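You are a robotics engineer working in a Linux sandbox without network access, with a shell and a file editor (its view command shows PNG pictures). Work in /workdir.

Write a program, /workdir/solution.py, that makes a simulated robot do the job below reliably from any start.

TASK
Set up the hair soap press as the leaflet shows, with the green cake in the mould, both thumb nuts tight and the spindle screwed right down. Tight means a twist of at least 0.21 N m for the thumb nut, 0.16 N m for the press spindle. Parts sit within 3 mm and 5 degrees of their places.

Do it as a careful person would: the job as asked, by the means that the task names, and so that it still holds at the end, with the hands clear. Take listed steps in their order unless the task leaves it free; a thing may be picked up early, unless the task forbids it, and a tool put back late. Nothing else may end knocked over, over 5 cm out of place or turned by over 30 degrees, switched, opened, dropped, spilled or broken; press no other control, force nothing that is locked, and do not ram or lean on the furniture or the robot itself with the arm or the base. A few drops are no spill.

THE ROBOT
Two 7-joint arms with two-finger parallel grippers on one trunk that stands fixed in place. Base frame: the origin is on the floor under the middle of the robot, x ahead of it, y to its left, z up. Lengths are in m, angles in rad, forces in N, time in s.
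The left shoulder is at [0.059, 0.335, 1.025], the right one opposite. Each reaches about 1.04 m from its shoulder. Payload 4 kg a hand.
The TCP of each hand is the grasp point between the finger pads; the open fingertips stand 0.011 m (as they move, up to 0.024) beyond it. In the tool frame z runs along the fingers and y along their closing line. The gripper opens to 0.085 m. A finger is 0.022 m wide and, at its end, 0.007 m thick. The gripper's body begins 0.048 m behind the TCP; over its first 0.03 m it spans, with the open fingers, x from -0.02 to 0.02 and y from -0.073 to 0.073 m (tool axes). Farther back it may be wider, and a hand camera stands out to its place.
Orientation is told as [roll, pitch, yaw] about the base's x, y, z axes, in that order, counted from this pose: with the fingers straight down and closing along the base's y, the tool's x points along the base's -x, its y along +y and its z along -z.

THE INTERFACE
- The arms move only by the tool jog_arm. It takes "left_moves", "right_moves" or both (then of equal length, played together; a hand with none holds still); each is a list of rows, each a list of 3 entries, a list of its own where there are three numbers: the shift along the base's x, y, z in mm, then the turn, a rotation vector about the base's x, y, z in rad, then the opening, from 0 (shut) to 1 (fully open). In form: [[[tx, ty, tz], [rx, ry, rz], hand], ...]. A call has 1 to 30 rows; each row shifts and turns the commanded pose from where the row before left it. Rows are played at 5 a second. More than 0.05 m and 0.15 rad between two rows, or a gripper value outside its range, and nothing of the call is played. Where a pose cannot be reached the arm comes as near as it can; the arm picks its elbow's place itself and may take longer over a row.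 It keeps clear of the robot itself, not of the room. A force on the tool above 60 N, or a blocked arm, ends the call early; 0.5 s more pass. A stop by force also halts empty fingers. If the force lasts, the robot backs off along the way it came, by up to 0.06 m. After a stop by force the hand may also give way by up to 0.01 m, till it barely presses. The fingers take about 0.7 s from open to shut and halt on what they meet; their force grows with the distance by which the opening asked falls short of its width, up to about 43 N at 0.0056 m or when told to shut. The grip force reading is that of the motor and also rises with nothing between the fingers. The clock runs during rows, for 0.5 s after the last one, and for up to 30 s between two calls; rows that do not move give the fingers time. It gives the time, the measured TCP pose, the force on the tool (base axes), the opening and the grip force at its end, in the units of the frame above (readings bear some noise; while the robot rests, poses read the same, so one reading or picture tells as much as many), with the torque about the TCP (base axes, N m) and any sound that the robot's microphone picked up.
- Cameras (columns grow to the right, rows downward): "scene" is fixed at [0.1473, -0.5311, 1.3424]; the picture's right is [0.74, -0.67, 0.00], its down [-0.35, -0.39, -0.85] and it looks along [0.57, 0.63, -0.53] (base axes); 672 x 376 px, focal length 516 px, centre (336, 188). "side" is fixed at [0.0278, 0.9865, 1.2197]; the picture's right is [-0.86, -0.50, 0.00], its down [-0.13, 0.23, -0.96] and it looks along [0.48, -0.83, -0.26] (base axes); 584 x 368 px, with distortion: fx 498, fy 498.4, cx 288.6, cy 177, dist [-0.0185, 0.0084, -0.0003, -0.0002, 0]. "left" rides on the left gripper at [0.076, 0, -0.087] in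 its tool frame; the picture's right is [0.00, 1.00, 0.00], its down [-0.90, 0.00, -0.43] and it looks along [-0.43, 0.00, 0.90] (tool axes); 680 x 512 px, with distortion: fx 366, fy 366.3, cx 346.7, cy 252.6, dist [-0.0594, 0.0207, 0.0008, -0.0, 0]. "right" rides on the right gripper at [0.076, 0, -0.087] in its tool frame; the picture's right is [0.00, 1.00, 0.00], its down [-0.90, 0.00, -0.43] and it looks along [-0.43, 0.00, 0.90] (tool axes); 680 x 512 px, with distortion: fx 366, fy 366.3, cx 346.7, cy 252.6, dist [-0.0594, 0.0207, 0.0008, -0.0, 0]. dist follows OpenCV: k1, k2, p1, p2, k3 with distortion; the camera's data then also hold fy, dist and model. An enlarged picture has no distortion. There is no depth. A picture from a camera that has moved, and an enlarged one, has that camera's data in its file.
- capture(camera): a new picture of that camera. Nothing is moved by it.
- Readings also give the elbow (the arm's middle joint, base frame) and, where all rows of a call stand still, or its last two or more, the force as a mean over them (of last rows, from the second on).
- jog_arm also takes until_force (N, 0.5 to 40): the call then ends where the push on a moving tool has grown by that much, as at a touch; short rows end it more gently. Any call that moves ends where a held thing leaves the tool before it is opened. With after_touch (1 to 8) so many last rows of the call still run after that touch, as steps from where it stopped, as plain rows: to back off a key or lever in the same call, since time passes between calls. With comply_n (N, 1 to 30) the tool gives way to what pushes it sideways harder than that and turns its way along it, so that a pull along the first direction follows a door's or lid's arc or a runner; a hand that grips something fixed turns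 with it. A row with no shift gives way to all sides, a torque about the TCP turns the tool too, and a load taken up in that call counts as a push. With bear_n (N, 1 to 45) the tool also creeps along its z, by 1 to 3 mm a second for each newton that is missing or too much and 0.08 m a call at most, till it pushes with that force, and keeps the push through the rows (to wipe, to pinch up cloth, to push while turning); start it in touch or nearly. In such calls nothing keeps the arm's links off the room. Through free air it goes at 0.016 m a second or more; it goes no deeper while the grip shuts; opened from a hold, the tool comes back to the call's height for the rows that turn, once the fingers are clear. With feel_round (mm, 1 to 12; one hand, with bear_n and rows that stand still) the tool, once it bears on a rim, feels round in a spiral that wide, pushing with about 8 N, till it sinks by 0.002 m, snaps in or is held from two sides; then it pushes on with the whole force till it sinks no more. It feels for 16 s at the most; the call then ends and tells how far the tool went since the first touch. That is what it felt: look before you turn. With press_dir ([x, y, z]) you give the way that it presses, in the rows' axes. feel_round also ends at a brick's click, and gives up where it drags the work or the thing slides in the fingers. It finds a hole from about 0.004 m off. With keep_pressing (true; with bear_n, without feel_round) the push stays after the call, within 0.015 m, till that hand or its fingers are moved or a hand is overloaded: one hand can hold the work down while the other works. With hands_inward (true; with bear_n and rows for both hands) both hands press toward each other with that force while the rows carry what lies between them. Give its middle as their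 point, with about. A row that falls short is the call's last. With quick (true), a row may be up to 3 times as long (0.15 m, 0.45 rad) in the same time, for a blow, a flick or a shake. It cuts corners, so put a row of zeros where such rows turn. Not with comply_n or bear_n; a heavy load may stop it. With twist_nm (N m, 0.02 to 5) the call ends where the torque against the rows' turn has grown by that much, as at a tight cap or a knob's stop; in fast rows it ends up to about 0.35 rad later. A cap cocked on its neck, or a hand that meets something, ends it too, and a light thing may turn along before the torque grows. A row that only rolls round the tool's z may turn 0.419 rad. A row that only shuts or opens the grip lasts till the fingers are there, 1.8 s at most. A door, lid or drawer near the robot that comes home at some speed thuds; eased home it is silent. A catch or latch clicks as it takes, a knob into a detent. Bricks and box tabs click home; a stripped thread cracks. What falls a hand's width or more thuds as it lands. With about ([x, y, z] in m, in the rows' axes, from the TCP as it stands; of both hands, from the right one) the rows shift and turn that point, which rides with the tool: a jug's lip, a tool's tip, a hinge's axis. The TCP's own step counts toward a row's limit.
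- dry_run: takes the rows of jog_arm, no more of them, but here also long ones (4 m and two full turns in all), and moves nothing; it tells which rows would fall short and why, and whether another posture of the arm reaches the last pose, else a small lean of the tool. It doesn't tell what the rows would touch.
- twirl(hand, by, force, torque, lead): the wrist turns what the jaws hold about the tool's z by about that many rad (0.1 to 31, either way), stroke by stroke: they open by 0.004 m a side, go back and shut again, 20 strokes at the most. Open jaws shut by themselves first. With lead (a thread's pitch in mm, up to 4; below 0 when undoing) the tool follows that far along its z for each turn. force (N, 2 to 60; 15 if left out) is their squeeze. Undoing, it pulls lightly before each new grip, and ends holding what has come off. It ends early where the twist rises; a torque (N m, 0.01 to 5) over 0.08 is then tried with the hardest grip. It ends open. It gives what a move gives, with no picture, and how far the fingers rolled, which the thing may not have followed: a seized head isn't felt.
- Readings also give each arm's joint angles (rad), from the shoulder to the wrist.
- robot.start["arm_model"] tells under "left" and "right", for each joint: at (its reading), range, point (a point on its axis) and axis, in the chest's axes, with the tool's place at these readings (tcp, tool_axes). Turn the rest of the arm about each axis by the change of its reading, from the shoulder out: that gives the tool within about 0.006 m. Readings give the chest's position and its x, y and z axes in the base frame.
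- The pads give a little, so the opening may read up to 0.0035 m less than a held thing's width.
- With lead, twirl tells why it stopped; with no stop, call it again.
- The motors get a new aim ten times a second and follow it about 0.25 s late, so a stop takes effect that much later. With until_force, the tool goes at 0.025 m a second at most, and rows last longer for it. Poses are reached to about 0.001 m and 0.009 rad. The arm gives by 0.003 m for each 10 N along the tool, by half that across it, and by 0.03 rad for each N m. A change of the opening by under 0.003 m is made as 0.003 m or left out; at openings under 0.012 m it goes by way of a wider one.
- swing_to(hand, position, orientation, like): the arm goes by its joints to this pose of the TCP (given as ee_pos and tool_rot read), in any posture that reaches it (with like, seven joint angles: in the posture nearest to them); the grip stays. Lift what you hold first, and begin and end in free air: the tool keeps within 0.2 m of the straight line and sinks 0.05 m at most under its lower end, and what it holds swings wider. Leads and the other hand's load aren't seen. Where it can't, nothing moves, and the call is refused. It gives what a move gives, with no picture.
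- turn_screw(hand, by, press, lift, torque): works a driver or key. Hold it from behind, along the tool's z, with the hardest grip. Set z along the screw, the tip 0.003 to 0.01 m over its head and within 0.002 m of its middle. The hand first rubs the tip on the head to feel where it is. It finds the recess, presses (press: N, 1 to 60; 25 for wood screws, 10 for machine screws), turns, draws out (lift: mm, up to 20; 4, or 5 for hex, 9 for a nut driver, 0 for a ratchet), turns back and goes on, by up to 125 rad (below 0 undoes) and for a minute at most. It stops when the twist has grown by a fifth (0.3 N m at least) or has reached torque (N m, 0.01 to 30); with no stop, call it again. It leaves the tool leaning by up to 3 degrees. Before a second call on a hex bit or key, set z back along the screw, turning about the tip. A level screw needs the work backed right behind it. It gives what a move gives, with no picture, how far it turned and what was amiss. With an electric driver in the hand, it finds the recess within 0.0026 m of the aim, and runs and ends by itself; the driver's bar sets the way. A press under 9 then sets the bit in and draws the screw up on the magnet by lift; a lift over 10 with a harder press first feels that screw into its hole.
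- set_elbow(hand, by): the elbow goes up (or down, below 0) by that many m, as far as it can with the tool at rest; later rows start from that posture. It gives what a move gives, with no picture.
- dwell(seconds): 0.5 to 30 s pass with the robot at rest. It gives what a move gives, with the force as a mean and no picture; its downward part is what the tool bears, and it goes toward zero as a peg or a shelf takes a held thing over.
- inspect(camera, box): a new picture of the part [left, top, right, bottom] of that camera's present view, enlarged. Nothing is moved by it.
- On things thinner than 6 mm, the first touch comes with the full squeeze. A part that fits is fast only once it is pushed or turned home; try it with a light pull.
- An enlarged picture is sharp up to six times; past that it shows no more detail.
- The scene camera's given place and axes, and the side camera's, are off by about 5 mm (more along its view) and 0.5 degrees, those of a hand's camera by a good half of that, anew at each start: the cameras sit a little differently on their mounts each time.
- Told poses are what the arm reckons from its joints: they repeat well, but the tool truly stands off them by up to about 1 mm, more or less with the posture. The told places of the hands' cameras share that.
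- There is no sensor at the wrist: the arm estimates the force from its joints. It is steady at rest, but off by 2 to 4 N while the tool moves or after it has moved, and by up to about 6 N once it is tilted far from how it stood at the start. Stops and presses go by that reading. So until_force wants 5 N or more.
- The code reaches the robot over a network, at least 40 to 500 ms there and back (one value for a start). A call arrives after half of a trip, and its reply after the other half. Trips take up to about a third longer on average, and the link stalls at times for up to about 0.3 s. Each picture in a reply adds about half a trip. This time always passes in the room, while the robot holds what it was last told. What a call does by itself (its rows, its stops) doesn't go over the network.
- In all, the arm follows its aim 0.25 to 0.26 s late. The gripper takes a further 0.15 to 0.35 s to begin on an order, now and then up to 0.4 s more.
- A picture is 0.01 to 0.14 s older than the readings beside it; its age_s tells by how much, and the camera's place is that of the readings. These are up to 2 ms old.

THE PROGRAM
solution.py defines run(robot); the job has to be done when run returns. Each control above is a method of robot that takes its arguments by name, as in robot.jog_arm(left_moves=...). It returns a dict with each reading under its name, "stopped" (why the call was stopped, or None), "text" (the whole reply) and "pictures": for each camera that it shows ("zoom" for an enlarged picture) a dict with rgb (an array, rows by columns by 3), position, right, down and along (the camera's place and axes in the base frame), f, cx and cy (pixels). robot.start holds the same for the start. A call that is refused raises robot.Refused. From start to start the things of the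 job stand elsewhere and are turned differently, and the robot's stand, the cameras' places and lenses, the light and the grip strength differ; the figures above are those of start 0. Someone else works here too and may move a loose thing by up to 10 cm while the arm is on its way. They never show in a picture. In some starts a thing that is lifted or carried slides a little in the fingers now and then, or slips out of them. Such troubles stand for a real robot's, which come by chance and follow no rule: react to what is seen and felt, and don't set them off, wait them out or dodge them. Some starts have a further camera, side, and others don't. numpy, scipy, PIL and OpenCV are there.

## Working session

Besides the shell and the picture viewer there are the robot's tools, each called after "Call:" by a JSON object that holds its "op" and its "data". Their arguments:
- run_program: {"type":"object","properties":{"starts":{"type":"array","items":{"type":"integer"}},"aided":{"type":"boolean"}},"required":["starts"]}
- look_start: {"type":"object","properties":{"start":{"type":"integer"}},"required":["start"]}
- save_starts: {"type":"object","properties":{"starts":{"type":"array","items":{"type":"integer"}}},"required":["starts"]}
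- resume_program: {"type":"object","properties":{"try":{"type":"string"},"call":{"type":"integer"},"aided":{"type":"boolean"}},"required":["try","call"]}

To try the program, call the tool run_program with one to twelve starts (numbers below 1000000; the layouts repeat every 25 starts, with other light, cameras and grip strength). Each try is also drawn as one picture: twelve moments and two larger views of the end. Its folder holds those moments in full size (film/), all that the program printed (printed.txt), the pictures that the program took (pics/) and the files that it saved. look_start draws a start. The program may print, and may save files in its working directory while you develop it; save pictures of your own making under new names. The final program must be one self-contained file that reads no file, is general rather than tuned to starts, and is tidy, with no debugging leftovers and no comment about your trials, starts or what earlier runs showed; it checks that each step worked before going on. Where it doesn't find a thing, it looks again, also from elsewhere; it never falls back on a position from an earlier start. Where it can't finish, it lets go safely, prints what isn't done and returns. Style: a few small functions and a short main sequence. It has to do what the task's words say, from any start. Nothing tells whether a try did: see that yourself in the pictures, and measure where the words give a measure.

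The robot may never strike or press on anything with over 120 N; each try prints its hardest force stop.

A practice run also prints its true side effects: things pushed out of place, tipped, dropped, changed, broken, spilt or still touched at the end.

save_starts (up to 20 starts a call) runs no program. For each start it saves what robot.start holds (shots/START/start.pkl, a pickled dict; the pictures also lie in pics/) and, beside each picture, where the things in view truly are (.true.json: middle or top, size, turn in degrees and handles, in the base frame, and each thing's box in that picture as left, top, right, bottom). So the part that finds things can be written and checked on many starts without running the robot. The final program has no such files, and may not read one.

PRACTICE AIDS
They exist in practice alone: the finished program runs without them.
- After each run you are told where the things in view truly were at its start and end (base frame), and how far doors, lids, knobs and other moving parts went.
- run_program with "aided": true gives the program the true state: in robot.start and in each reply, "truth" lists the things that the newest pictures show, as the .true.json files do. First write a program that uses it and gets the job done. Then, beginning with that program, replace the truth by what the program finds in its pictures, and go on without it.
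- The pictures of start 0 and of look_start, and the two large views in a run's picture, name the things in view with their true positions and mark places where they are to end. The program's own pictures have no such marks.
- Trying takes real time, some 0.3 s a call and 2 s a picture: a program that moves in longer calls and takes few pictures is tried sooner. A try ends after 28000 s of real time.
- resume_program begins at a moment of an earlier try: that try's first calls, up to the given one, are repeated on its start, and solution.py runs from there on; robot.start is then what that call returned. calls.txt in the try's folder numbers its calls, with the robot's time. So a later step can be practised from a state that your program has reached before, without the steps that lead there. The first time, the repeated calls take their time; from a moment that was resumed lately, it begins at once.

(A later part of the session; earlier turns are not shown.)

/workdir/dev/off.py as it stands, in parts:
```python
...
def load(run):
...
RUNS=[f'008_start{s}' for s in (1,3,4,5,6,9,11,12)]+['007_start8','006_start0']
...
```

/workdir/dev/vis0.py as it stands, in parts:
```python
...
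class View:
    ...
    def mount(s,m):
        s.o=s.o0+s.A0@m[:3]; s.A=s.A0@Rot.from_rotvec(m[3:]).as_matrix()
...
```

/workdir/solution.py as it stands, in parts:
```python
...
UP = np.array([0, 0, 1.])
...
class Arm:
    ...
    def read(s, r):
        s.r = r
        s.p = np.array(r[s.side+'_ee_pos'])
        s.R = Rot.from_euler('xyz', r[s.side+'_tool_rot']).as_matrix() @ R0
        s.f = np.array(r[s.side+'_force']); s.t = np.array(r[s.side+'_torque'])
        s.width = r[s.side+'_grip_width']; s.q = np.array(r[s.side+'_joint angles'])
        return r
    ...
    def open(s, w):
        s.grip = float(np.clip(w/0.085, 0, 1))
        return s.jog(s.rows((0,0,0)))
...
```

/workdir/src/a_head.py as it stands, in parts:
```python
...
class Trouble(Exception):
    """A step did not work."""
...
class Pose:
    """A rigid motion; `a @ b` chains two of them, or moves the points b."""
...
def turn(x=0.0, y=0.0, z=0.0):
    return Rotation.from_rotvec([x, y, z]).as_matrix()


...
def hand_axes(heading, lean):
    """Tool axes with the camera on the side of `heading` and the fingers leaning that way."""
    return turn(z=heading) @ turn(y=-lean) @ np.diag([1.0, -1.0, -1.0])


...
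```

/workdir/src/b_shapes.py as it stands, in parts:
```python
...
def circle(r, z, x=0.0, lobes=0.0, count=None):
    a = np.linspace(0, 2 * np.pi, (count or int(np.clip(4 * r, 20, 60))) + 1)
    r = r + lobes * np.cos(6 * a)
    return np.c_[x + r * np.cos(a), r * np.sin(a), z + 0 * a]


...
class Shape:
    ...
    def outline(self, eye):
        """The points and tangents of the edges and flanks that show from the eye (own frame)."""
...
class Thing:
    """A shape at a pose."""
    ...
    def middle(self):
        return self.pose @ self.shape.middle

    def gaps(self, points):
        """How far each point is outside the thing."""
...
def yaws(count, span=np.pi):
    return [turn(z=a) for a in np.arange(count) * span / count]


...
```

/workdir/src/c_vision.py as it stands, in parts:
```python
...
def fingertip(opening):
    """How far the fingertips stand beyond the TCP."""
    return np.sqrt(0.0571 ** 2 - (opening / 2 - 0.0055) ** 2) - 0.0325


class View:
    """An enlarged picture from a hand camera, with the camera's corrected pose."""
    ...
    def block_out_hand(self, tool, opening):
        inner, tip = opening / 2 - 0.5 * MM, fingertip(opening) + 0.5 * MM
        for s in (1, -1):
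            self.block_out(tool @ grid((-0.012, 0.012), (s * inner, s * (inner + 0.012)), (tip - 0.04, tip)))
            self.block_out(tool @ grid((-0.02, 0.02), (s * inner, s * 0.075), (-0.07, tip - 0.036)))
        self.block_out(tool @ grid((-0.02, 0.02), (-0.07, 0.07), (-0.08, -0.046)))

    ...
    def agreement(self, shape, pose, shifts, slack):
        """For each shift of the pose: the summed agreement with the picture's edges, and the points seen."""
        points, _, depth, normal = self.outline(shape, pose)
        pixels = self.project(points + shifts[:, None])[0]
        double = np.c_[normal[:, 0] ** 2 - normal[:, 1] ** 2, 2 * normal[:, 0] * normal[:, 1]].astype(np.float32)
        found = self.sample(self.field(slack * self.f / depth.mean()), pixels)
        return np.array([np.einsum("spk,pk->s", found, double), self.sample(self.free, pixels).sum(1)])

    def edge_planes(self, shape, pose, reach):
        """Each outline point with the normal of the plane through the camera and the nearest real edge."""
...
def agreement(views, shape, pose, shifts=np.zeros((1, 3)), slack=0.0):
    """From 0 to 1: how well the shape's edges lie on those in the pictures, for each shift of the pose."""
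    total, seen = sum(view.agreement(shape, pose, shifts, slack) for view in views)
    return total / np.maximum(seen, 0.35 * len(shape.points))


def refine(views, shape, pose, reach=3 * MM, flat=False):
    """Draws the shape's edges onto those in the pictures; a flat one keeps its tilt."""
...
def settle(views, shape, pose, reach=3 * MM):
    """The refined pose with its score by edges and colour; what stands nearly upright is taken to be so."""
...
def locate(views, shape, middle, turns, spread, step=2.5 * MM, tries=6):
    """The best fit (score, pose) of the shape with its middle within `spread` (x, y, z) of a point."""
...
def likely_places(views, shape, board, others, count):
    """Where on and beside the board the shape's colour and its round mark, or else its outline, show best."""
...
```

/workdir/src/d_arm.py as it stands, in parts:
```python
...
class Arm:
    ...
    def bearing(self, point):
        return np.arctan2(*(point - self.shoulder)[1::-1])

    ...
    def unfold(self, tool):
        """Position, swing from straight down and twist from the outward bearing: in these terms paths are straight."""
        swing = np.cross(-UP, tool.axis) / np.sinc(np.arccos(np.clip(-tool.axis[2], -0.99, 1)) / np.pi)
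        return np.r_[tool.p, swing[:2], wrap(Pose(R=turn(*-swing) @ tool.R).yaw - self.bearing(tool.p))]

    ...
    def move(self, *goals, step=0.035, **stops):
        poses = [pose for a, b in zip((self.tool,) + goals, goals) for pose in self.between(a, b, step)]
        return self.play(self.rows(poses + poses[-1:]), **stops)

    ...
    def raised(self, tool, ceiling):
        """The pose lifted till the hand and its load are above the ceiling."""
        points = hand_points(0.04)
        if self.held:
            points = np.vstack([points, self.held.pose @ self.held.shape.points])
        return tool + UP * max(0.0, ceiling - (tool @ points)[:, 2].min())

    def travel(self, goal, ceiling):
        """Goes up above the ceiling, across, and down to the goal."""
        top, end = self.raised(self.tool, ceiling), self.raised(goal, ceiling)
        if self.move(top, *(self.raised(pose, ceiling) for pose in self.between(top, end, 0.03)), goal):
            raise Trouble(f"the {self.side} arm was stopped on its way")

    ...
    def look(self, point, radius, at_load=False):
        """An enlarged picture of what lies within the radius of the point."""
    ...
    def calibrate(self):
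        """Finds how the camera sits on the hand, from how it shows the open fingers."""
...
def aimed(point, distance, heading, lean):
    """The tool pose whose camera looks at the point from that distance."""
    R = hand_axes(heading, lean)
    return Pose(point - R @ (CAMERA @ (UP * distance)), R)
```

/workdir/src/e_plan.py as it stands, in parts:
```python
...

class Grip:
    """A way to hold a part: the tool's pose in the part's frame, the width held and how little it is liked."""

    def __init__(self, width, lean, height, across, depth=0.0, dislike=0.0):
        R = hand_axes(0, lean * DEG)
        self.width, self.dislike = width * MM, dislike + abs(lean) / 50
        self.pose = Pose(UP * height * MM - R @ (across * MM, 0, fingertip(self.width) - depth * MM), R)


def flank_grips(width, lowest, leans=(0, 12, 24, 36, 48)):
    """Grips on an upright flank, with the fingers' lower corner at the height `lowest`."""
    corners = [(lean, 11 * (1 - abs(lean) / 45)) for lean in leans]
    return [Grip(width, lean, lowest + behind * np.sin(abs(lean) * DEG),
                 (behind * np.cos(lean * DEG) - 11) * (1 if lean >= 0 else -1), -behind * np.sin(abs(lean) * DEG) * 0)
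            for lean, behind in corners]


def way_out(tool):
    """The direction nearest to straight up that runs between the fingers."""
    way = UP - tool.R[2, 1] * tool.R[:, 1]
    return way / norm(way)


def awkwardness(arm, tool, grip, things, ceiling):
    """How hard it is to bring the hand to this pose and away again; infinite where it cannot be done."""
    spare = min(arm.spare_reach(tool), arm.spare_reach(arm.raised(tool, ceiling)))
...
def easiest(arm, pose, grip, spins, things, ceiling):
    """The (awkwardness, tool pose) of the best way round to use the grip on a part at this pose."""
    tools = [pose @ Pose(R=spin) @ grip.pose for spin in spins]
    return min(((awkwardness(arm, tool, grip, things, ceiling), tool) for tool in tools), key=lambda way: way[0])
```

```bash
cd /workdir && python3 - <<'E'
s=open('src/e_plan.py').read()
a=s.index('class Grip'); b=s.index('def way_out')
s=s[:a]+'''class Grip:
    """A way to hold a part, such that a point on the pads (across, back from the tip) is at (x, z) of the part."""

    def __init__(self, width, lean, pad, at, flipped=False, dislike=0.0):
        self.width, self.dislike = width * MM, dislike + lean / 50 + 0.5 * flipped
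        R = hand_axes(0, lean * DEG)
        self.pose = Pose(np.array([at[0], 0, at[1]]) * MM - R @ (pad[0] * MM, 0, fingertip(self.width) - pad[1] * MM),
                         R @ turn(z=np.pi * flipped))


def flank_grips(width, lowest, leans=(0, 12, 24, 36, 48), **more):
    """Grips on an upright flank, with the fingers' lower corner at the height `lowest`."""
    return [Grip(width, lean, (-11, 0), (11 * (lean / 45 - 1), lowest), **more) for lean in leans]


GRIPS = {
    DIE: flank_grips(49, 9.5), RING: flank_grips(58, 22), CAKE: flank_grips(45, 12), PISTON: flank_grips(22, 18.5),
    BRIDGE: flank_grips(32, 2.5), NUT: flank_grips(28, 2.5),
    SPINDLE: [grip for flipped in (False, True) for grip in
              flank_grips(42, 36, range(0, 91, 10), flipped=flipped)
              + [Grip(22, lean, (0, 5), (0, 20.5), flipped, 1.5) for lean in (80, 90)]],
}


'''+s[b:]
open('src/e_plan.py','w').write(s)
E
cat > src/f_job.py <<'E'


# ---------------------------------------------------------------- the bench

class Bench:
    """The robot's arms and what is known of the things before it."""

    def __init__(self, robot):
        self.robot = robot
        self.arms = [Arm(robot, side) for side in ("left", "right")]
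        self.furniture, self.loose, self.press = [], [], []

    @property
    def things(self):
        return self.furniture + self.loose + self.press

    @property
    def ceiling(self):
        return max(thing.middle[2] + thing.shape.height - thing.shape.middle[2]
                   for thing in self.loose + self.press) + 0.018

    def near(self, point, without=None):
        return [thing for thing in self.things if thing is not without and thing.gaps(point[None])[0] < 0.2]

    def use(self, arm):
        """Takes the other arm out of this one's way."""
        other = self.arms[arm is self.arms[0]]
        park = Pose((0.42, other.sign * 0.42, 1.07), hand_axes(0, 25 * DEG))
        if norm(other.tool.p - park.p) > 0.02:
            other.travel(park, self.ceiling)

    def overview(self):
        views = []
        for x, y, lean in ((0.45, 0.2, 45), (0.60, 0.17, 25.5)):
            for arm in self.arms:
                R = hand_axes(0, lean * DEG)
                arm.travel(Pose((x, arm.sign * y, 1.13) - R @ CAMERA.p, R), 0.93)
                if lean > 40 and not arm.calibrate():
                    print("calibration doubtful")
                view = arm.view((10, 8, 670, 504))
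                view.block_out_hand(arm.tool, arm.width)
                views.append(view)
        return views

    def survey(self):
        views = self.overview()
        board = locate(views, BOARD, np.array([0.78, 0, 0.75]), BOARD.turns, (0.06, 0.25, 0), 8 * MM)[1]
        board.p[2] = 0.745
        self.furniture = [Thing(BOARD, board), Thing(TABLE, Pose((0.94, 0, 0.715))),
                          Thing(LEAFLET, board @ Pose((0.065, 0, 0), turn(y=15 * DEG)) @ Pose((0.06, 0, 0)))]
        found = []
        for shape in (BASE, BRIDGE, DIE, PISTON, CAKE, RING, NUT, NUT, CARTON, BAR, STAND, SPINDLE):
            others = self.furniture[2:] + [thing for thing in found if thing.shape is not STAND]
            places = likely_places(views, shape, board, others, 3)
            if shape is SPINDLE:
                fits = [locate(views, shape, p + UP * 0.032, shape.turns, (0.012, 0.012, 0.024), 6 * MM) for p in places]
            else:
                fits = [locate(views, shape, p + shape.middle - UP * 4 * MM, shape.turns, (0.012, 0.012, 0.004), 4 * MM, 3)
                        for p in places]
            score, pose = max(fits, key=lambda fit: fit[0])
            found.append(Thing(shape, pose))
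            log("survey", found[-1], score)
        self.press, self.loose = found[:1], found[1:]

    def close_views(self, arm, point, radius, heading=None):
        self.use(arm)
        heading, views = arm.bearing(point) if heading is None else heading, []
        for aside, lean in ((12, 52), (-8, 28)):
            tool = aimed(point, max(0.25, 2.6 * radius), heading + arm.sign * aside * DEG, lean * DEG)
            arm.travel(arm.raised(tool, self.ceiling), self.ceiling)
            views.append(arm.look(point, radius))
        return views

    def measure(self, arm, thing):
        """Looks closely at a loose thing and corrects its pose."""
        shape = thing.shape
        views = self.close_views(arm, thing.middle, shape.radius + 0.02)
        score, thing.pose = locate(views, shape, thing.middle, shape.turns, (0.012, 0.012, 0.008), 4 * MM)
        log("measure", thing, score)
        if score < 0.3:
            raise Trouble(f"the {shape.name} is not where it was")

    def measure_press(self, arm, heading=None):
        base = self.press[0]
        views = self.close_views(arm, base.pose @ (0, 0, 0.05), 0.105, heading)
        score, pose = settle(views, BASE, base.pose, 4 * MM)
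        log("base", Thing(BASE, pose), score)
        shift = pose @ base.pose.inv
        for thing in self.press:
            thing.pose = shift @ thing.pose
        return views

    def plan(self, arms, part, seat):
        """The easiest (arm, grip, tool pose at the part, tool pose at its seat)."""
        spins = yaws(2 if part.shape is BRIDGE else 36, 2 * np.pi)
        here, there, ways = self.near(part.middle, part), self.near(seat.p, part), []
        for arm in arms:
            for grip in GRIPS[part.shape]:
                taking, take = easiest(arm, part.pose, grip, spins, here, self.ceiling)
                if taking < np.inf:
                    putting, put = easiest(arm, seat, grip, spins, there, self.ceiling + part.shape.height / 2)
                    ways.append((taking + putting + grip.dislike, arm, grip, take, put))
        cost, *way = min(ways + [(np.inf,)], key=lambda way: way[0])
        if cost == np.inf:
            raise Trouble(f"no grip reaches both the {part.shape.name} and its place")
        note(f"plan {part.shape.name} cost {cost:.2f} {way[0].side} width {way[1].width} lean {(np.pi-way[1].pose.tilt)/DEG:.0f}", way[0].unfold(way[2])[3:] / DEG, way[0].unfold(way[3])[3:] / DEG)
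        return way

    def pick(self, part, seat):
        arm = self.plan(self.arms, part, seat)[0]
        self.use(arm)
        arm.grip(WIDEST)
        self.measure(arm, part)
        arm, grip, take, put = self.plan([arm], part, seat)
        above = take + way_out(take) * 0.035
        arm.opening = grip.width + 12 * MM
        arm.travel(above, self.ceiling)
        score, pose = settle([arm.look(part.middle, part.shape.radius + 0.01)], part.shape, part.pose, 2 * MM)
        log("again", Thing(part.shape, pose), score)
        if arm.move(take, step=0.005, until_force=7):
            raise Trouble(f"the hand met something on its way to the {part.shape.name}")
        arm.grip(0)
        note("width", arm.width, "tool error", (arm.tool.p - take.p) / MM)
        arm.held = Thing(part.shape, grip.pose.inv @ Pose(R=(part.pose.inv @ take @ grip.pose.inv).R.T))
        self.loose.remove(part)
        arm.move(above, step=0.012)
        return arm, grip, put

    def measure_load(self, arm):
        held = arm.held
        view = arm.look(arm.tool @ held.middle, held.shape.radius + 0.008, at_load=True)
        pose = refine([view], held.shape, arm.tool @ held.pose, 2 * MM)
        seen = Thing(held.shape, arm.tool.inv @ pose)
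        note("load %.2f" % agreement([view], held.shape, pose)[0], "shift", (seen.middle - held.middle) / MM, "tilt", np.cross(held.pose.axis, seen.pose.axis) / DEG, "width", arm.width)
        show(view, Thing(held.shape, pose))
        return seen

    def put(self, arm, grip, seat_of, entry):
        shape = arm.held.shape
        self.measure_load(arm)
        views = self.measure_press(arm)
        for thing in self.press[1:]:
            score, pose = settle(views, thing.shape, thing.pose, 2 * MM)
            log("  on press", Thing(thing.shape, pose), score, self.press[0])
            if score > 0.3:
                thing.pose = pose
        seat = seat_of()
        spins = yaws(2 if shape is BRIDGE else 36, 2 * np.pi)
        put = easiest(arm, seat, grip, spins, self.near(seat.p), self.ceiling)[1]
        hover = put + UP * (entry + 6 * MM)
        arm.travel(hover, self.ceiling)
        arm.move(hover)
        self.measure_load(arm)
        view = arm.look(self.press[0].pose @ (0, 0, 0.04), 0.11)
        score, pose = settle([view], BASE, self.press[0].pose, 2 * MM)
        log("  base at hover", Thing(BASE, pose), score, self.press[0])
        show(view, Thing(BASE, pose))
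        stopped = arm.move(put + -UP * 1.5 * MM, step=0.002, until_force=6)
        note("put", stopped, (arm.tool.p - put.p) / MM, force(arm))
        return put

    def release(self, arm):
        part = Thing(arm.held.shape, arm.tool @ arm.held.pose)
        arm.grip(arm.width + 12 * MM)
        arm.held = None
        arm.move(arm.tool + UP * 0.04, step=0.012)
        self.press.append(part)
        return part


def run(robot):
    bench = Bench(robot)
    start_log(bench)
    bench.survey()
    base = bench.press[0]
    def on(shape, z, x=0):
        return lambda: Pose([t for t in bench.press if t.shape is shape][0].pose @ (x * MM, 0, z * MM), base.pose.R)
    for shape, seat, entry, drop in ((DIE, on(BASE, 10), 4, 0), (RING, on(DIE, 8), 10, 0), (CAKE, on(RING, 33.5), 10.5, 23.5), (PISTON, on(RING, 32), 12, 0), (BRIDGE, on(BASE, 86), 22, 0)):
        part = [t for t in bench.loose if t.shape is shape][0]
        arm, grip, put = bench.pick(part, seat())
        bench.put(arm, grip, seat, entry * MM)
        part = bench.release(arm)
        part.pose = part.pose + -UP * drop * MM
        views = bench.measure_press(arm)
        score, part.pose = locate(views, shape, part.middle, [part.pose.R], (0.004, 0.004, 0.006), 2 * MM)
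        log("SEATED", part, score, base)
        show(views[0], part)
    end_log(bench)
E
cat > dev/hooks.py <<'E'


# ---------------------------------------------------------------- dev hooks
import pickle
np.set_printoptions(precision=2, suppress=True, linewidth=200)
DEV = dict(truth={}, n=0, replies={})
def note(*a):
    print(*a)
def log(tag, thing, score=0, rel=None):
    s = ""
    c = thing.pose @ (UP * thing.shape.height / 2)
    T = [t for t in DEV["truth"].get(thing.shape.name, [])]
    if T:
        t = min(T, key=lambda t: norm(c - t["centre"]))
        s = " err %s tilt %d" % (np.round((c - t["centre"]) / MM, 1), t["tilt"])
    if rel is not None:
        s += " rel %s yaw %.2f" % (np.round((rel.pose.inv @ thing.pose.p) / MM, 1), (rel.pose.inv @ thing.pose).yaw / DEG)
    print(tag, thing.shape.name, "%.2f" % score, np.round(c / MM).astype(int), "tilt %.1f" % (thing.pose.tilt / DEG) + s)
def force(arm):
    r = DEV["replies"]["last"]
    return np.array(r[arm.side + "_force"]), np.array(r[arm.side + "_torque"])
def show(view, *things):
    im = np.clip(view.rgb * (0.6 + 0.4 * view.free[..., None]), 0, 255).astype(np.uint8)
    for t in things:
        for a in view.outline(t.shape, t.pose)[1]:
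            cv2.circle(im, tuple(int(k) for k in np.clip(np.round(a * 16), -1e6, 1e6)), 18, (255, 0, 255), -1, cv2.LINE_AA, 4)
    cv2.imwrite("v%03d.jpg" % DEV["n"], im[..., ::-1]); DEV["n"] += 1
class Spy:
    def __init__(self, robot):
        self._r = robot; self.start = robot.start; self.Refused = robot.Refused; self.calls = 0; self._note(robot.start)
    def _note(self, r):
        if "left_force" in r: DEV["replies"]["last"] = r
        new = {}
        for t in r.get("truth", []):
            if "centre" in t: new.setdefault(t["name"], []).append(t)
        DEV["truth"].update(new)
    def __getattr__(self, name):
        f = getattr(self._r, name)
        def call(**k):
            r = f(**k); self.calls += 1; self._note(r)
            if r.get("stopped") and DEV.get("verbose", 1): print("   [stop %d]" % self.calls, str(r["stopped"])[:150])
            for line in r["text"].split("\n"):
                if any(w in line.lower() for w in ("sound", "heard", "short", "click", "thud", "crack")) and name != "dry_run": print("   [%d %s]" % (self.calls, name), line[:200])
            return r
        return call
def start_log(bench):
    bench.robot = Spy(bench.robot)
    for a in bench.arms: a.robot = bench.robot
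def end_log(bench, name="state"):
    print("calls", bench.robot.calls, "time", DEV["replies"]["last"]["time"])
    enc = lambda ts: [(t.shape.name, t.pose.p, t.pose.R) for t in ts]
    pickle.dump(dict(f=enc(bench.furniture), l=enc(bench.loose), p=enc(bench.press), arms=[(a.shoulder, a.mount.p, a.mount.R, a.opening) for a in bench.arms]), open(name + ".pkl", "wb"))
E
cat > dev/build.sh <<'E'
#!/bin/bash
cd /workdir; cat src/[a-z]_*.py "$@" > solution.py; python3 -c "import ast;ast.parse(open('solution.py').read())" && wc -l solution.py
E
chmod +x dev/build.sh; dev/build.sh dev/hooks.py
```

```text
813 solution.py
```

Call:
{"op": "run_program", "data": {"starts": [8], "aided": true}}

```text
start 8: the program ran to its end; ended at 301 s after 147 calls; force stops 0; side effects: none; picture: runs/009_start8/film.png
truly, at the start (base frame, m): press base middle [0.718, -0.065, 0.808], turned -175.0 degrees; flower die middle [0.648, 0.08, 0.763], turned -42.0 degrees; mould ring middle [0.79, 0.064, 0.776], turned -105.0 degrees; soap cake middle [0.616, 0.192, 0.761], turned -102.0 degrees; press piston middle [0.76, 0.162, 0.77], turned -31.0 degrees; press bridge middle [0.565, -0.089, 0.761], turned -88.0 degrees; thumb nut middle [0.556, -0.228, 0.761], turned -154.0 degrees; thumb nut middle [0.581, -0.317, 0.761], turned 82.0 degrees; press spindle middle [0.727, -0.257, 0.788], turned -92.0 degrees
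truly, at the end (base frame, m): press base middle [0.718, -0.065, 0.808], turned -175.0 degrees; flower die middle [0.719, -0.066, 0.772], turned -50.0 degrees; mould ring middle [0.717, 0.084, 0.776], turned -105.0 degrees; soap cake middle [0.719, -0.066, 0.792], turned -114.0 degrees; press piston middle [0.721, -0.066, 0.819], turned -51.0 degrees; press bridge middle [0.719, -0.065, 0.846], turned -175.0 degrees; thumb nut middle [0.556, -0.228, 0.761], turned -154.0 degrees; thumb nut middle [0.581, -0.317, 0.761], turned 82.0 degrees; press spindle middle [0.727, -0.257, 0.788], turned -92.0 degrees; work board middle [0.777, -0.078, 0.749], turned -92.0 degrees; parts stand middle [0.727, -0.257, 0.766], turned -92.0 degrees; leaflet middle [0.94, -0.083, 0.887], turned -92.0 degrees; hair oil carton middle [0.758, -0.385, 0.756], turned -94.0 degrees; shampoo bar middle [0.638, -0.39, 0.755], turned -94.0 degrees
truly, parts that move: green mailer left inner wall turns from 90 (shut) to 0 (open) degrees: 0 at the start, 0 to 0 on the way, 0 at the end; green mailer left front ear turns from 90 (shut) to 0 (open) degrees: -0 at the start, -0 to -0 on the way, -0 at the end; green mailer left wall top turns from 90 (shut) to 0 (open) degrees: 0 at the start, 0 to 0 on the way, 0 at the end; green mailer left outer wall turns from 90 (shut) to 0 (open) degrees: -0 at the start, -0 to -0 on the way, -0 at the end
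] width 0.0217
base press base 0.26 [719 -65 808] tilt 0.0 err [ 0.8  0.2 -0.5] tilt 0
  on press flower die 0.34 [720 -66 771] tilt 3.8 err [ 1.1  0.2 -0.7] tilt 0 rel [ 0.8 -0.7  8.7] yaw -149.22
  on press mould ring 0.65 [720 -66 766] tilt 8.9 err [   3.  -149.6   -9.8] tilt 0 rel [ 4.2 -2.2 -9.2] yaw 37.25
  on press soap cake 0.23 [717 -63 780] tilt 6.7 err [ -1.1   1.6 -12.1] tilt 0 rel [-0.7  1.9 16. ] yaw 58.82
load 0.72 shift [ 0.79 -0.43 -1.1 ] tilt [0.52 0.35 0.23] width 0.0217
  base at hover press base 0.27 [719 -65 807] tilt 0.0 err [ 1.   0.5 -1. ] tilt 0 rel [ 0.1  0.2 -0.6] yaw -0.10
   [stop 114] stopped in row 5 (left hand): the force on the tool changed by as much as was asked; the commanded pose now lies on the row's line, as far along as th
put True [ 2.66 -1.55 25.71] (array([-3. , -0.1,  1.1]), array([ 0.15, -0.34,  0.16]))
base press base 0.38 [719 -65 807] tilt 0.0 err [ 1.   0.1 -0.9] tilt 0
SEATED press piston 0.74 [722 -67 817] tilt 0.0 err [ 1.3 -0.5 -1.8] tilt 0 rel [ 3.1 -1.9 48.5] yaw 88.96
plan press bridge cost 0.53 right width 0.032 lean 12 [12.    0.34 66.24] [  1.08 -11.95 -17.01]
measure press bridge 0.92 [565 -91 761] tilt 0.0 err [-0.2 -2.1 -0.2] tilt 0
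plan press bridge cost 0.53 right width 0.032 lean 12 [12.    0.34 66.3 ] [  1.08 -11.95 -17.01]
again press bridge 0.90 [564 -92 760] tilt 4.1 err [-1.2 -2.7 -0.9] tilt 0
width 0.0319 tool error [ 0.25 -0.43  0.16]
load 0.75 shift [-0.43 -1.24  0.8 ] tilt [ 1.97 -0.95  0.42] width 0.0319
base press base 0.23 [718 -67 809] tilt 0.0 err [-0.2 -2.   1. ] tilt 0
  on press flower die 0.00 [719 -68 773] tilt 3.8 err [ 0.  -2.   0.8] tilt 0 rel [ 0.8 -0.7  8.7] yaw -149.22
  on press mould ring 0.00 [719 -68 768] tilt 8.9 err [   1.9 -151.8   -8.4] tilt 0 rel [ 4.2 -2.2 -9.2] yaw 37.25
  on press soap cake 0.00 [717 -67 777] tilt 4.7 err [ -1.8  -0.9 -15. ] tilt 0 rel [ 0.2 -0.3 11.7] yaw 57.88
  on press press piston 0.00 [721 -69 819] tilt 0.0 err [ 0.  -2.6  0. ] tilt 0 rel [ 3.1 -1.9 48.5] yaw 88.96
load 0.73 shift [ 0.33 -0.37  1.9 ] tilt [ 0.84 -0.13  0.18] width 0.0319
  base at hover press base 0.16 [719 -62 807] tilt 3.6 err [ 0.9  2.7 -1.1] tilt 0 rel [ 0.4  1.4 -2. ] yaw -0.43
put False [ 0.25  0.88 -1.76] (array([-1.2,  0. , -0.6]), array([ 0.05, -0.12,  0.15]))
base press base 0.14 [718 -66 807] tilt 0.0 err [ 0.3 -1.3 -0.6] tilt 0
SEATED press bridge 0.79 [719 -67 845] tilt 4.4 err [-0.  -2.3 -0.7] tilt 0 rel [ 0.6 -1.6 84.7] yaw -0.19
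calls 147 time 301.0
```

```bash
cd /workdir && head -48 runs/009_start8/printed.txt | cut -c1-170; cat dev/mont.py; cd runs/009_start8; python3 ../../dev/mont.py ../../pics/a.png 5 0.48 v00[0-9].jpg v01[0-9].jpg
```

```text
survey press base 0.59 [719 -66 807] tilt 0.0 err [ 0.7 -0.6 -1.4] tilt 0
survey press bridge 0.88 [566 -90 760] tilt 0.0 err [ 0.7 -1.2 -1.2] tilt 0
survey flower die 0.77 [649  79 762] tilt 0.0 err [ 1.  -0.7 -1.4] tilt 0
survey press piston 0.69 [762 162 768] tilt 0.0 err [ 1.7 -0.2 -2.4] tilt 0
survey soap cake 0.65 [617 191 758] tilt 17.2 err [ 1.2 -1.  -3.3] tilt 16
survey mould ring 0.66 [790  62 774] tilt 5.5 err [ 0.2 -2.  -1.7] tilt 0
survey thumb nut 0.83 [ 556 -231  760] tilt 9.7 err [-0.5 -2.5 -1.1] tilt 0
survey thumb nut 0.75 [ 581 -318  760] tilt 0.0 err [ 0.1 -1.  -0.7] tilt 0
survey hair oil carton 0.62 [ 759 -387  754] tilt 0.0 err [ 0.5 -2.1 -2.2] tilt 0
survey shampoo bar 0.77 [ 639 -392  753] tilt 0.0 err [ 0.7 -1.7 -2.1] tilt 0
survey parts stand 0.48 [ 726 -258  766] tilt 0.0 err [-0.5 -1.4  0.3] tilt 0
survey press spindle 0.66 [ 727 -259  787] tilt 0.0 err [-0.1 -1.6 -0.8] tilt 0
plan flower die cost 0.24 right width 0.049 lean 12 [  6.59 -10.03  -1.58] [  5.05 -10.88   2.85]
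measure flower die 0.65 [648  78 763] tilt 0.0 err [ 0.1 -1.8  0. ] tilt 0
plan flower die cost 0.24 right width 0.049 lean 12 [  6.48 -10.1   -2.18] [  5.05 -10.88   2.85]
again flower die 0.57 [648  79 762] tilt 0.0 err [-0.  -0.9 -0.6] tilt 0
width 0.0488 tool error [-0.26 -0.1   0.51]
load 0.65 shift [ 0.28 -0.56  1.19] tilt [-0.08 -0.26 -0.02] width 0.0488
base press base 0.62 [718 -67 807] tilt 0.0 err [ 0.1 -1.5 -0.6] tilt 0
load 0.75 shift [ 0.63 -0.04  1.11] tilt [ 0.01 -0.29  0.  ] width 0.0488
  base at hover press base 0.73 [718 -66 807] tilt 0.0 err [-0.3 -0.6 -0.7] tilt 0 rel [-0.3  1.  -0.1] yaw -0.13
   [stop 35] stopped in row 7 (right hand): the force on the tool changed by as much as was asked; the commanded pose now lies on the row's line, as far along as t
put True [-0.15  0.18  3.37] (array([-0.8,  0.1, -0.4]), array([ 0.09, -0.11,  0.12]))
base press base 0.41 [718 -66 808] tilt 0.0 err [-0.1 -1.3 -0.3] tilt 0
SEATED flower die 0.77 [718 -67 773] tilt 0.0 err [-0.6 -2.3  0.6] tilt 0 rel [ 0.4 -1.1  9.8] yaw -147.49
plan mould ring cost 0.48 left width 0.058 lean 24 [-13.23 -18.46  -1.77] [-13.82 -19.62  -3.73]
measure mould ring 0.80 [791  64 775] tilt 0.0 err [ 1.2  0.2 -0.7] tilt 0
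plan mould ring cost 0.48 left width 0.058 lean 24 [ -9.2  -22.16  -2.22] [-13.82 -19.62  -3.73]
again mould ring 0.00 [792  62 775] tilt 6.4 err [ 74.6 -21.8  -0.8] tilt 0
width 0.0 tool error [-0.13 -0.18  0.21]
load 0.04 shift [ 1.36  0.11 -2.93] tilt [-2.15  2.13 -0.96] width 0.0
base press base 0.26 [719 -65 807] tilt 0.0 err [ 1.5  0.3 -0.9] tilt 0
  on press flower die 0.75 [720 -66 772] tilt 0.0 err [ 0.6 -0.6  0. ] tilt 0 rel [ 0.1 -0.8  9.8] yaw -147.97
load 0.58 shift [-7.96 -0.8  15.94] tilt [-2.2   4.49 -0.98] width 0.0
  base at hover press base 0.27 [719 -65 807] tilt 0.0 err [ 1.   0.4 -1.2] tilt 0 rel [-0.4  0.2 -0.3] yaw 0.22
put False [-0.06 -0.36 -1.17] (array([-2.2, -0.1, -0.2]), array([ 0.01, -0.36, -0.02]))
base press base 0.44 [719 -65 808] tilt 0.0 err [ 1.   0.1 -0.4] tilt 0
SEATED mould ring 0.49 [718 -65 781] tilt 3.6 err [   1.2 -148.7    4.7] tilt 0 rel [ 0.3 -0.7  5. ] yaw 28.77
plan soap cake cost 0.48 left width 0.045 lean 24 [-24.05 -21.77  -1.72] [-13.75 -19.67  -3.68]
measure soap cake 0.71 [617 192 760] tilt 15.5 err [ 0.6 -0.3 -1. ] tilt 16
plan soap cake cost 0.48 left width 0.045 lean 24 [-19.75 -24.78   4.65] [-13.75 -19.67  -3.68]
again soap cake 0.72 [617 192 760] tilt 15.9 err [ 0.8 -0.2 -0.9] tilt 16
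width 0.0431 tool error [ 0.15 -0.36  0.6 ]
load 0.68 shift [-0.39 -0.54  0.35] tilt [-1.35 -1.49 -0.6 ] width 0.0431
base press base 0.37 [719 -65 808] tilt 0.0 err [0.7 0.5 0.1] tilt 0
  on press flower die 0.72 [720 -66 772] tilt 0.0 err [ 0.8 -0.6  0. ] tilt 0 rel [ 1.  -1.1  8.8] yaw -149.52
  on press mould ring 0.51 [718 -65 767] tilt 0.0 err [   0.6 -148.8   -8.6] tilt 0 rel [-1.2 -0.2 -8.8] yaw 36.58
load 0.71 shift [ 0.4  -0.1   0.35] tilt [-1.09 -1.73 -0.48] width 0.0431
import sys
from PIL import Image, ImageDraw
def mont(files,out,cols=2,scale=1.0):
    ims=[Image.open(f).convert('RGB') for f in files]
    w=int(max(i.width for i in ims)*scale);h=int(max(i.height for i in ims)*scale)
    W=Image.new('RGB',(w*cols,h*((len(ims)+cols-1)//cols)))
    for k,(i,f) in enumerate(zip(ims,files)):
        i=i.resize((int(i.width*scale),int(i.height*scale)),Image.LANCZOS)
        ImageDraw.Draw(i).text((3,3),f.split('/')[-1],fill=(255,0,255))
        W.paste(i,(w*(k%cols),h*(k//cols)))
    W.save(out)
if __name__=='__main__':
    mont(sys.argv[4:],sys.argv[1],int(sys.argv[2]),float(sys.argv[3]))
```

View /workdir/pics/a.png

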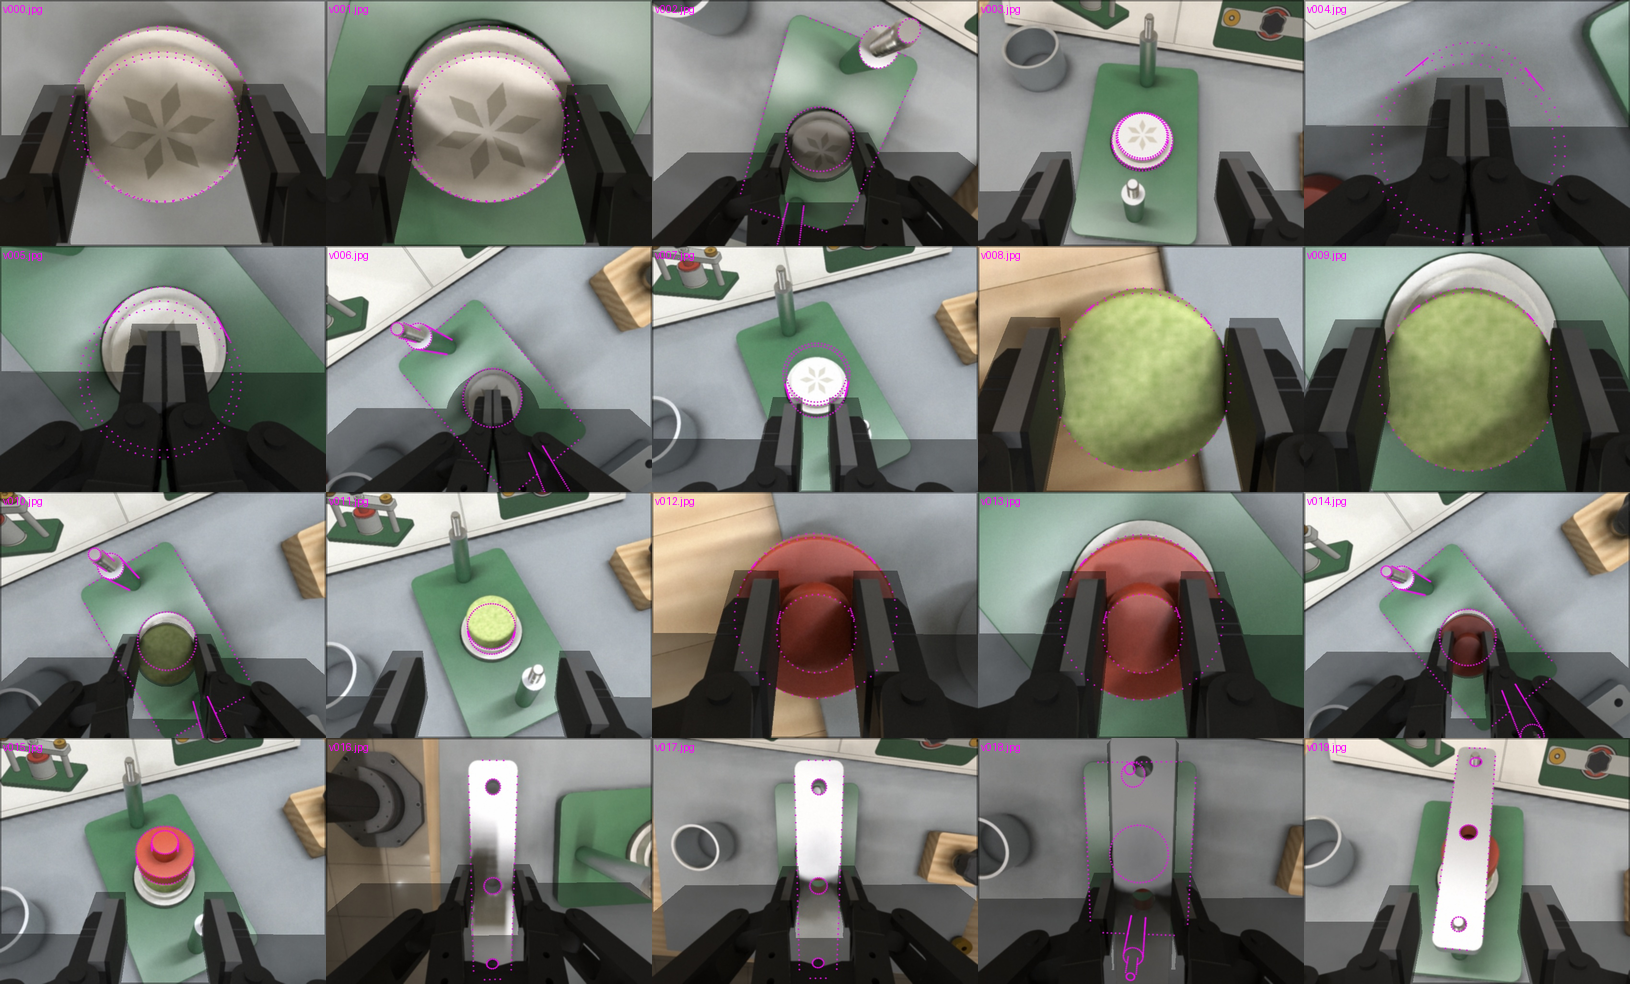

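```bash
cd /workdir/dev && cat > t6.py <<'E'
from off import *
def bundle(F,V,tool,pose,mount,raw):
    # joint fit of mount and base pose
    for reach in np.geomspace(1.5*MM,0.4*MM,6):
        J=[];Er=[]
        for v,r in zip(F+V,raw):
            v.camera=r@mount; fin=any(v is f for f in F)
            p,n=v.edge_planes(PADS if fin else BASE,tool if fin else pose,reach*(0.5 if fin else 1))
            e=((p-v.camera.p)*n).sum(1); nc=n@v.camera.R; pc=v.camera.inv@p
            w=(2 if fin else 1)/np.sqrt(1+(e/(0.3*reach*(0.5 if fin else 1)))**2)
            J.append(w[:,None]*np.c_[-nc,-np.cross(pc,nc),(0 if fin else 1)*np.c_[n,np.cross(p-pose.p,n)]]); Er.append(w*e)
        J=np.vstack(J);Er=np.concatenate(Er); s=-np.linalg.solve(J.T@J+1e-6*np.eye(12),J.T@Er)
        mount=mount@Pose(s[:3],turn(*s[3:6])); pose=Pose(pose.p+s[6:9],turn(*s[9:])@pose.R)
    for v,r in zip(F+V,raw): v.camera=r@mount
    return mount,pose
for run in RUNS[:8]:
    d=load(run); t=[t for t in d['truth'] if t['name']=='press base'][0]
    for side in ('left','right'):
        E=[e for e in d['data'] if e['tag']=='base' and e['side']==side]; V=[view(d,e) for e in E]
        FE=[e for e in d['data'] if e['tag']=='finger' and e['side']==side]; F=[View(e['pic'],d['mount'][side]) for e in FE]
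        pose=refine(V,BASE,Pose(np.array(t['centre'])-UP*.054,turn(z=t['yaw']*DEG)),4*MM)
        sp=lambda: np.round(np.std([refine([v],BASE,pose,2*MM,flat=True).p for v in V],axis=0)*1000,2)
        a=sp(); m0=d['mount'][side]; p0=pose
        m,pose=bundle(F,V,Pose(FE[0]['p'],FE[0]['R']),pose,m0,[View(e['pic'],Pose()).camera for e in FE+E])
        rv=lambda m:np.round(Rotation.from_matrix(m.R).as_rotvec()*1000,1)
        print(run[4:],side[0],'spread',a,'->',sp(),'rot',rv(m0),'->',rv(m),'err',np.round((p0@(UP*.054)-t['centre'])*1000,1),'->',np.round((pose@(UP*.054)-t['centre'])*1000,1))
E
python3 t6.py
```

```text
start1 l spread [0.21 0.27 0.1 ] -> [0.12 0.21 0.14] rot [-1.6  3.   2.3] -> [-3.5  2.8 -2.1] err [ 0.4 -0.4  0.1] -> [ 0.5 -0.1 -0.3]
start1 r spread [0.18 0.09 0.34] -> [0.08 0.12 0.42] rot [ 0.7 -1.6 -5. ] -> [ 3.5 -2.5 -6.4] err [-0.   1.8 -0.3] -> [0.2 2.3 0.6]
start3 l spread [0.52 0.32 0.13] -> [0.07 0.1  0.13] rot [2.7 1.2 5.9] -> [ 2.5 -2.8 -1. ] err [ 0.2 -0.7 -0.1] -> [ 0.7  0.5 -0. ]
start3 r spread [0.39 0.23 0.14] -> [0.14 0.09 0.17] rot [-1.7  1.3  2.2] -> [-2.7 -1.3  2. ] err [ 1.9 -0.1  0.5] -> [ 1.9  0.7 -0. ]
start4 l spread [0.25 0.5  0.43] -> [0.13 0.54 0.41] rot [ 5.8 -0.8 -0.6] -> [ 3.1  0.5 -3.1] err [ 1.8 -0.6  1.1] -> [ 1.5 -0.7  0.8]
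start4 r spread [0.67 0.45 0.23] -> [0.15 0.11 0.2 ] rot [-2.3 -1.   0.4] -> [ -2.6  -3.9 -11.9] err [ 1.3 -0.9  0.6] -> [0.7 0.4 0.1]
start5 l spread [0.1  0.24 0.15] -> [0.11 0.16 0.13] rot [ 0.8  0.9 -2.9] -> [ 0.4  1.1 -1.4] err [0.2 0.  0.6] -> [ 0.1 -0.1  0.4]
start5 r spread [0.36 0.75 0.4 ] -> [0.15 0.34 0.25] rot [0.1 3.  0.2] -> [-2.4  2.8 -0.6] err [ 0.4 -0.2  1.5] -> [-0.6 -0.6  1.2]
start6 l spread [0.16 0.35 0.37] -> [0.1  0.15 0.36] rot [-0.4  3.  -4.2] -> [-0.6  4.4 -2.4] err [0.2 0.1 0.5] -> [-0.  -0.2  0.3]
start6 r spread [0.56 0.37 0.34] -> [0.2  0.15 0.26] rot [ 0.1  3.3 -0.6] -> [-1.   5.7  2.8] err [-0.6  0.8  0.8] -> [-1.1 -0.3  0.9]
start9 l spread [0.13 0.27 0.25] -> [0.08 0.23 0.26] rot [ 5.3 -6.1  0. ] -> [ 3.3 -7.6  3. ] err [-0.9 -1.9 -0. ] -> [-1.  -1.8 -0.4]
start9 r spread [0.07 0.09 0.13] -> [0.07 0.06 0.14] rot [ 2.6 -3.8 -1.3] -> [ 2.3 -3.6 -1.1] err [0.2 0.2 0.1] -> [0.2 0.2 0.1]
start11 l spread [0.14 0.48 0.23] -> [0.12 0.06 0.15] rot [-3.5  3.5 -1.1] -> [ -2.2   2.3 -10.5] err [ 0.3 -0.5 -0.8] -> [ 1.1  0.  -0.3]
start11 r spread [0.19 0.36 0.38] -> [0.19 0.13 0.4 ] rot [-3.1  2.1 -8.3] -> [-5.8  1.7  0. ] err [ 0.9 -0.8 -0.2] -> [ 1.2 -1.1 -0.9]
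start12 l spread [0.39 0.12 0.34] -> [0.08 0.11 0.3 ] rot [-0.3  1.1 -4.3] -> [ -1.6  -0.1 -10.8] err [0.6 1.2 0.7] -> [0.8 1.9 0.1]
start12 r spread [0.29 0.16 0.2 ] -> [0.07 0.07 0.1 ] rot [-0.6 -1.1 -1.2] -> [ 2.4 -0.8 -3.8] err [ 0.8  1.  -0.7] -> [1.1 1.3 0. ]
```

```bash
cd /workdir && cat >> dev/hooks.py <<'E'
def resumed(robot, path):
    st = pickle.load(open(path, "rb"))
    if "arm_model" not in robot.start:
        robot.start["arm_model"] = {s: {"point": [0, a[0] - robot.start["chest position"]]} for s, a in zip(("left", "right"), st["arms"])}
    bench = Bench(robot); start_log(bench)
    S = {s.name: s for s in globals().values() if isinstance(s, Shape)}
    dec = lambda ts: [Thing(S[n], Pose(p, R)) for n, p, R in ts]
    bench.furniture, bench.loose, bench.press = dec(st["f"]), dec(st["l"]), dec(st["p"])
    for a, s in zip(bench.arms, st["arms"]): a.mount = Pose(s[1], s[2]); a.opening = s[3]
    return bench
E
python3 - <<'E'
import pickle,base64
print(len(open('/workdir/runs/009_start8/state.pkl','rb').read()))
E
cat > dev/x1.py <<'E'
def truth_of(bench, arm, name):
    r = bench.robot.capture(camera=arm.side)
    return [{k: v for k, v in t.items() if k not in ("box", "size", "name")} for t in r["truth"] if name in t["name"]]
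def run(robot):
    bench = resumed(robot, "/workdir/runs/009_start8/state.pkl")
    base = bench.press[0]
    bench.press = [t for t in bench.press if t.shape in (BASE, BRIDGE)]
    bench.press[1].pose = base.pose + UP * 0.085
    seat = lambda: base.pose @ Pose((0.07, 0, 0.1))
    part = [t for t in bench.loose if t.shape is NUT][0]
    arm, grip, put = bench.pick(part, seat())
    put = bench.put(arm, grip, seat, 8 * MM)
    print(DEV["replies"]["last"]["text"])
    print(truth_of(bench, arm, "nut"))
    end_log(bench, "held")
    part = bench.release(arm)
    print(truth_of(bench, arm, "nut"))
    views = bench.close_views(arm, part.middle, 0.03)
    score, part.pose = locate(views, NUT, part.middle, [part.pose.R], (0.004, 0.004, 0.006), 2 * MM)
    log("SET", part, score, base); show(views[0], part)
    end_log(bench)
E
dev/build.sh dev/hooks.py dev/x1.py; tail -2 runs/009_start8/calls.txt | cut -c1-200
```

```text
3193
844 solution.py
146 301.0 s jog_arm
147 301.2 s inspect
```

Call:
{"op": "resume_program", "data": {"try": "009_start8", "call": 147, "aided": true}}

```text
start 8: the program ran to its end; ended at 347 s after 28 calls; force stops 0; side effects: none; picture: runs/010_start8/film.png
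truly, at the start (base frame, m): press base middle [0.718, -0.065, 0.808], turned -175.0 degrees; flower die middle [0.648, 0.08, 0.763], turned -42.0 degrees; mould ring middle [0.79, 0.064, 0.776], turned -105.0 degrees; soap cake middle [0.616, 0.192, 0.761], turned -102.0 degrees; press piston middle [0.76, 0.162, 0.77], turned -31.0 degrees; press bridge middle [0.565, -0.089, 0.761], turned -88.0 degrees; thumb nut middle [0.556, -0.228, 0.761], turned -154.0 degrees; thumb nut middle [0.581, -0.317, 0.761], turned 82.0 degrees; press spindle middle [0.727, -0.257, 0.788], turned -92.0 degrees
truly, at the end (base frame, m): press base middle [0.718, -0.065, 0.808], turned -175.0 degrees; flower die middle [0.719, -0.066, 0.772], turned -50.0 degrees; mould ring middle [0.717, 0.084, 0.776], turned -105.0 degrees; soap cake middle [0.719, -0.066, 0.792], turned -114.0 degrees; press piston middle [0.721, -0.067, 0.819], turned -51.0 degrees; press bridge middle [0.719, -0.065, 0.846], turned -175.0 degrees; thumb nut middle [0.788, -0.059, 0.867], turned -142.0 degrees; thumb nut middle [0.581, -0.317, 0.761], turned 82.0 degrees; press spindle middle [0.727, -0.257, 0.788], turned -92.0 degrees; leaflet middle [0.94, -0.083, 0.887], turned -92.0 degrees; work board middle [0.777, -0.078, 0.749], turned -92.0 degrees; parts stand middle [0.727, -0.257, 0.766], turned -92.0 degrees; hair oil carton middle [0.758, -0.385, 0.756], turned -94.0 degrees; shampoo bar middle [0.638, -0.39, 0.755], turned -94.0 degrees
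truly, parts that move: green mailer left inner wall turns from 90 (shut) to 0 (open) degrees: 0 at the start, 0 to 0 on the way, 0 at the end; green mailer left front ear turns from 90 (shut) to 0 (open) degrees: -0 at the start, -0 to -0 on the way, -0 at the end; green mailer left wall top turns from 90 (shut) to 0 (open) degrees: 0 at the start, 0 to 0 on the way, 0 at the end; green mailer left outer wall turns from 90 (shut) to 0 (open) degrees: -0 at the start, -0 to -0 on the way, -0 at the end
 at its end (1 is at the shoulder); short by 0.026 m and 0.07 rad)
measure thumb nut 0.83 [ 556 -230  761] tilt 0.0 err [-0.2 -1.6  0.4] tilt 0
plan thumb nut cost 0.48 right width 0.028 lean 24 [  5.59 -23.34   1.68] [ 10.08 -21.78   4.36]
again thumb nut 0.76 [ 556 -229  760] tilt 0.0 err [-0.1 -1.2 -0.6] tilt 0
width 0.0276 tool error [0.17 0.11 0.44]
load 0.79 shift [-1.48 -0.05  0.71] tilt [-0.03 -7.01 -0.01] width 0.0276
base press base 0.11 [718 -67 808] tilt 0.0 err [ 0.4 -1.6 -0.4] tilt 0
  on press press bridge 0.78 [719 -67 846] tilt 5.7 err [-0.1 -2.4 -0.4] tilt 0 rel [ 0.4 -1.5 84.9] yaw -0.15
load 0.80 shift [-1.85  0.12  0.82] tilt [-0.68 -6.78 -0.3 ] width 0.0276
  base at hover press base 0.13 [716 -69 807] tilt 3.6 err [-1.7 -3.9 -0.8] tilt 0 rel [ 0.4 -0.  -0.3] yaw -0.09
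   [stop 20] stopped in row 7 (right hand): the force on the tool changed by as much as was asked; the commanded pose now lies on the row's line, as far along as t
put True [-0.45  0.83  7.16] (array([-0.6,  0.5,  0.1]), array([-0.06, -0.2 ,  0.01]))
time: 336.1
left_ee_pos: [0.4194, 0.4208, 1.0706]
left_tool_rot: [-0.002, 0.435, -3.142]
left_force: [-2.5, 1.5, -1.6]
left_torque: [-0.11, -0.54, -0.12]
left_grip_width: 0.0336
left_grasp_force: 0.1
left_joint angles: [-0.84, -0.133, -0.391, 1.984, -0.295, 0.901, 0.579]
left_elbow: [0.0169, 0.291, 1.4421]
right_ee_pos: [0.7833, -0.0618, 0.8898]
right_tool_rot: [-0.003, 0.424, -2.705]
right_force: [-0.6, 0.5, 0.1]
right_torque: [-0.06, -0.2, 0.01]
right_grip_width: 0.0276
right_grasp_force: 38.8
right_joint angles: [-2.463, -1.19, -1.892, 0.89, -1.325, 1.229, 0.63]
right_elbow: [0.357, -0.073, 1.176]
right joints allow a turn about the tool's z of: [3.665, -2.443]
chest position: [-0.0001, -0.0, 1.0247]
chest axes: [[1.0, 0.0, 0.0], [0.0, 1.0, 0.0], [0.0, 0.0, 1.0]]
stopped in row 7 (right hand): the force on the tool changed by as much as was asked; the commanded pose now lies on the row's line, as far along as the tool got
[{'centre': [0.788, -0.059, 0.867], 'yaw': -142.0, 'tilt': 0, 'foot_top_z': [0.86, 0.874]}, {'centre': [0.581, -0.317, 0.761], 'yaw': 82.0, 'tilt': 0, 'foot_top_z': [0.754, 0.768]}]
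calls 21 time 336.1
[{'centre': [0.788, -0.059, 0.867], 'yaw': -142.0, 'tilt': 0, 'foot_top_z': [0.86, 0.874]}, {'centre': [0.581, -0.317, 0.761], 'yaw': 82.0, 'tilt': 0, 'foot_top_z': [0.754, 0.768]}]
SET thumb nut 0.68 [788 -60 867] tilt 0.0 err [-0.3 -1.   0.4] tilt 0 rel [ 69.6   0.6 106.7] yaw 87.05
calls 28 time 346.5
```

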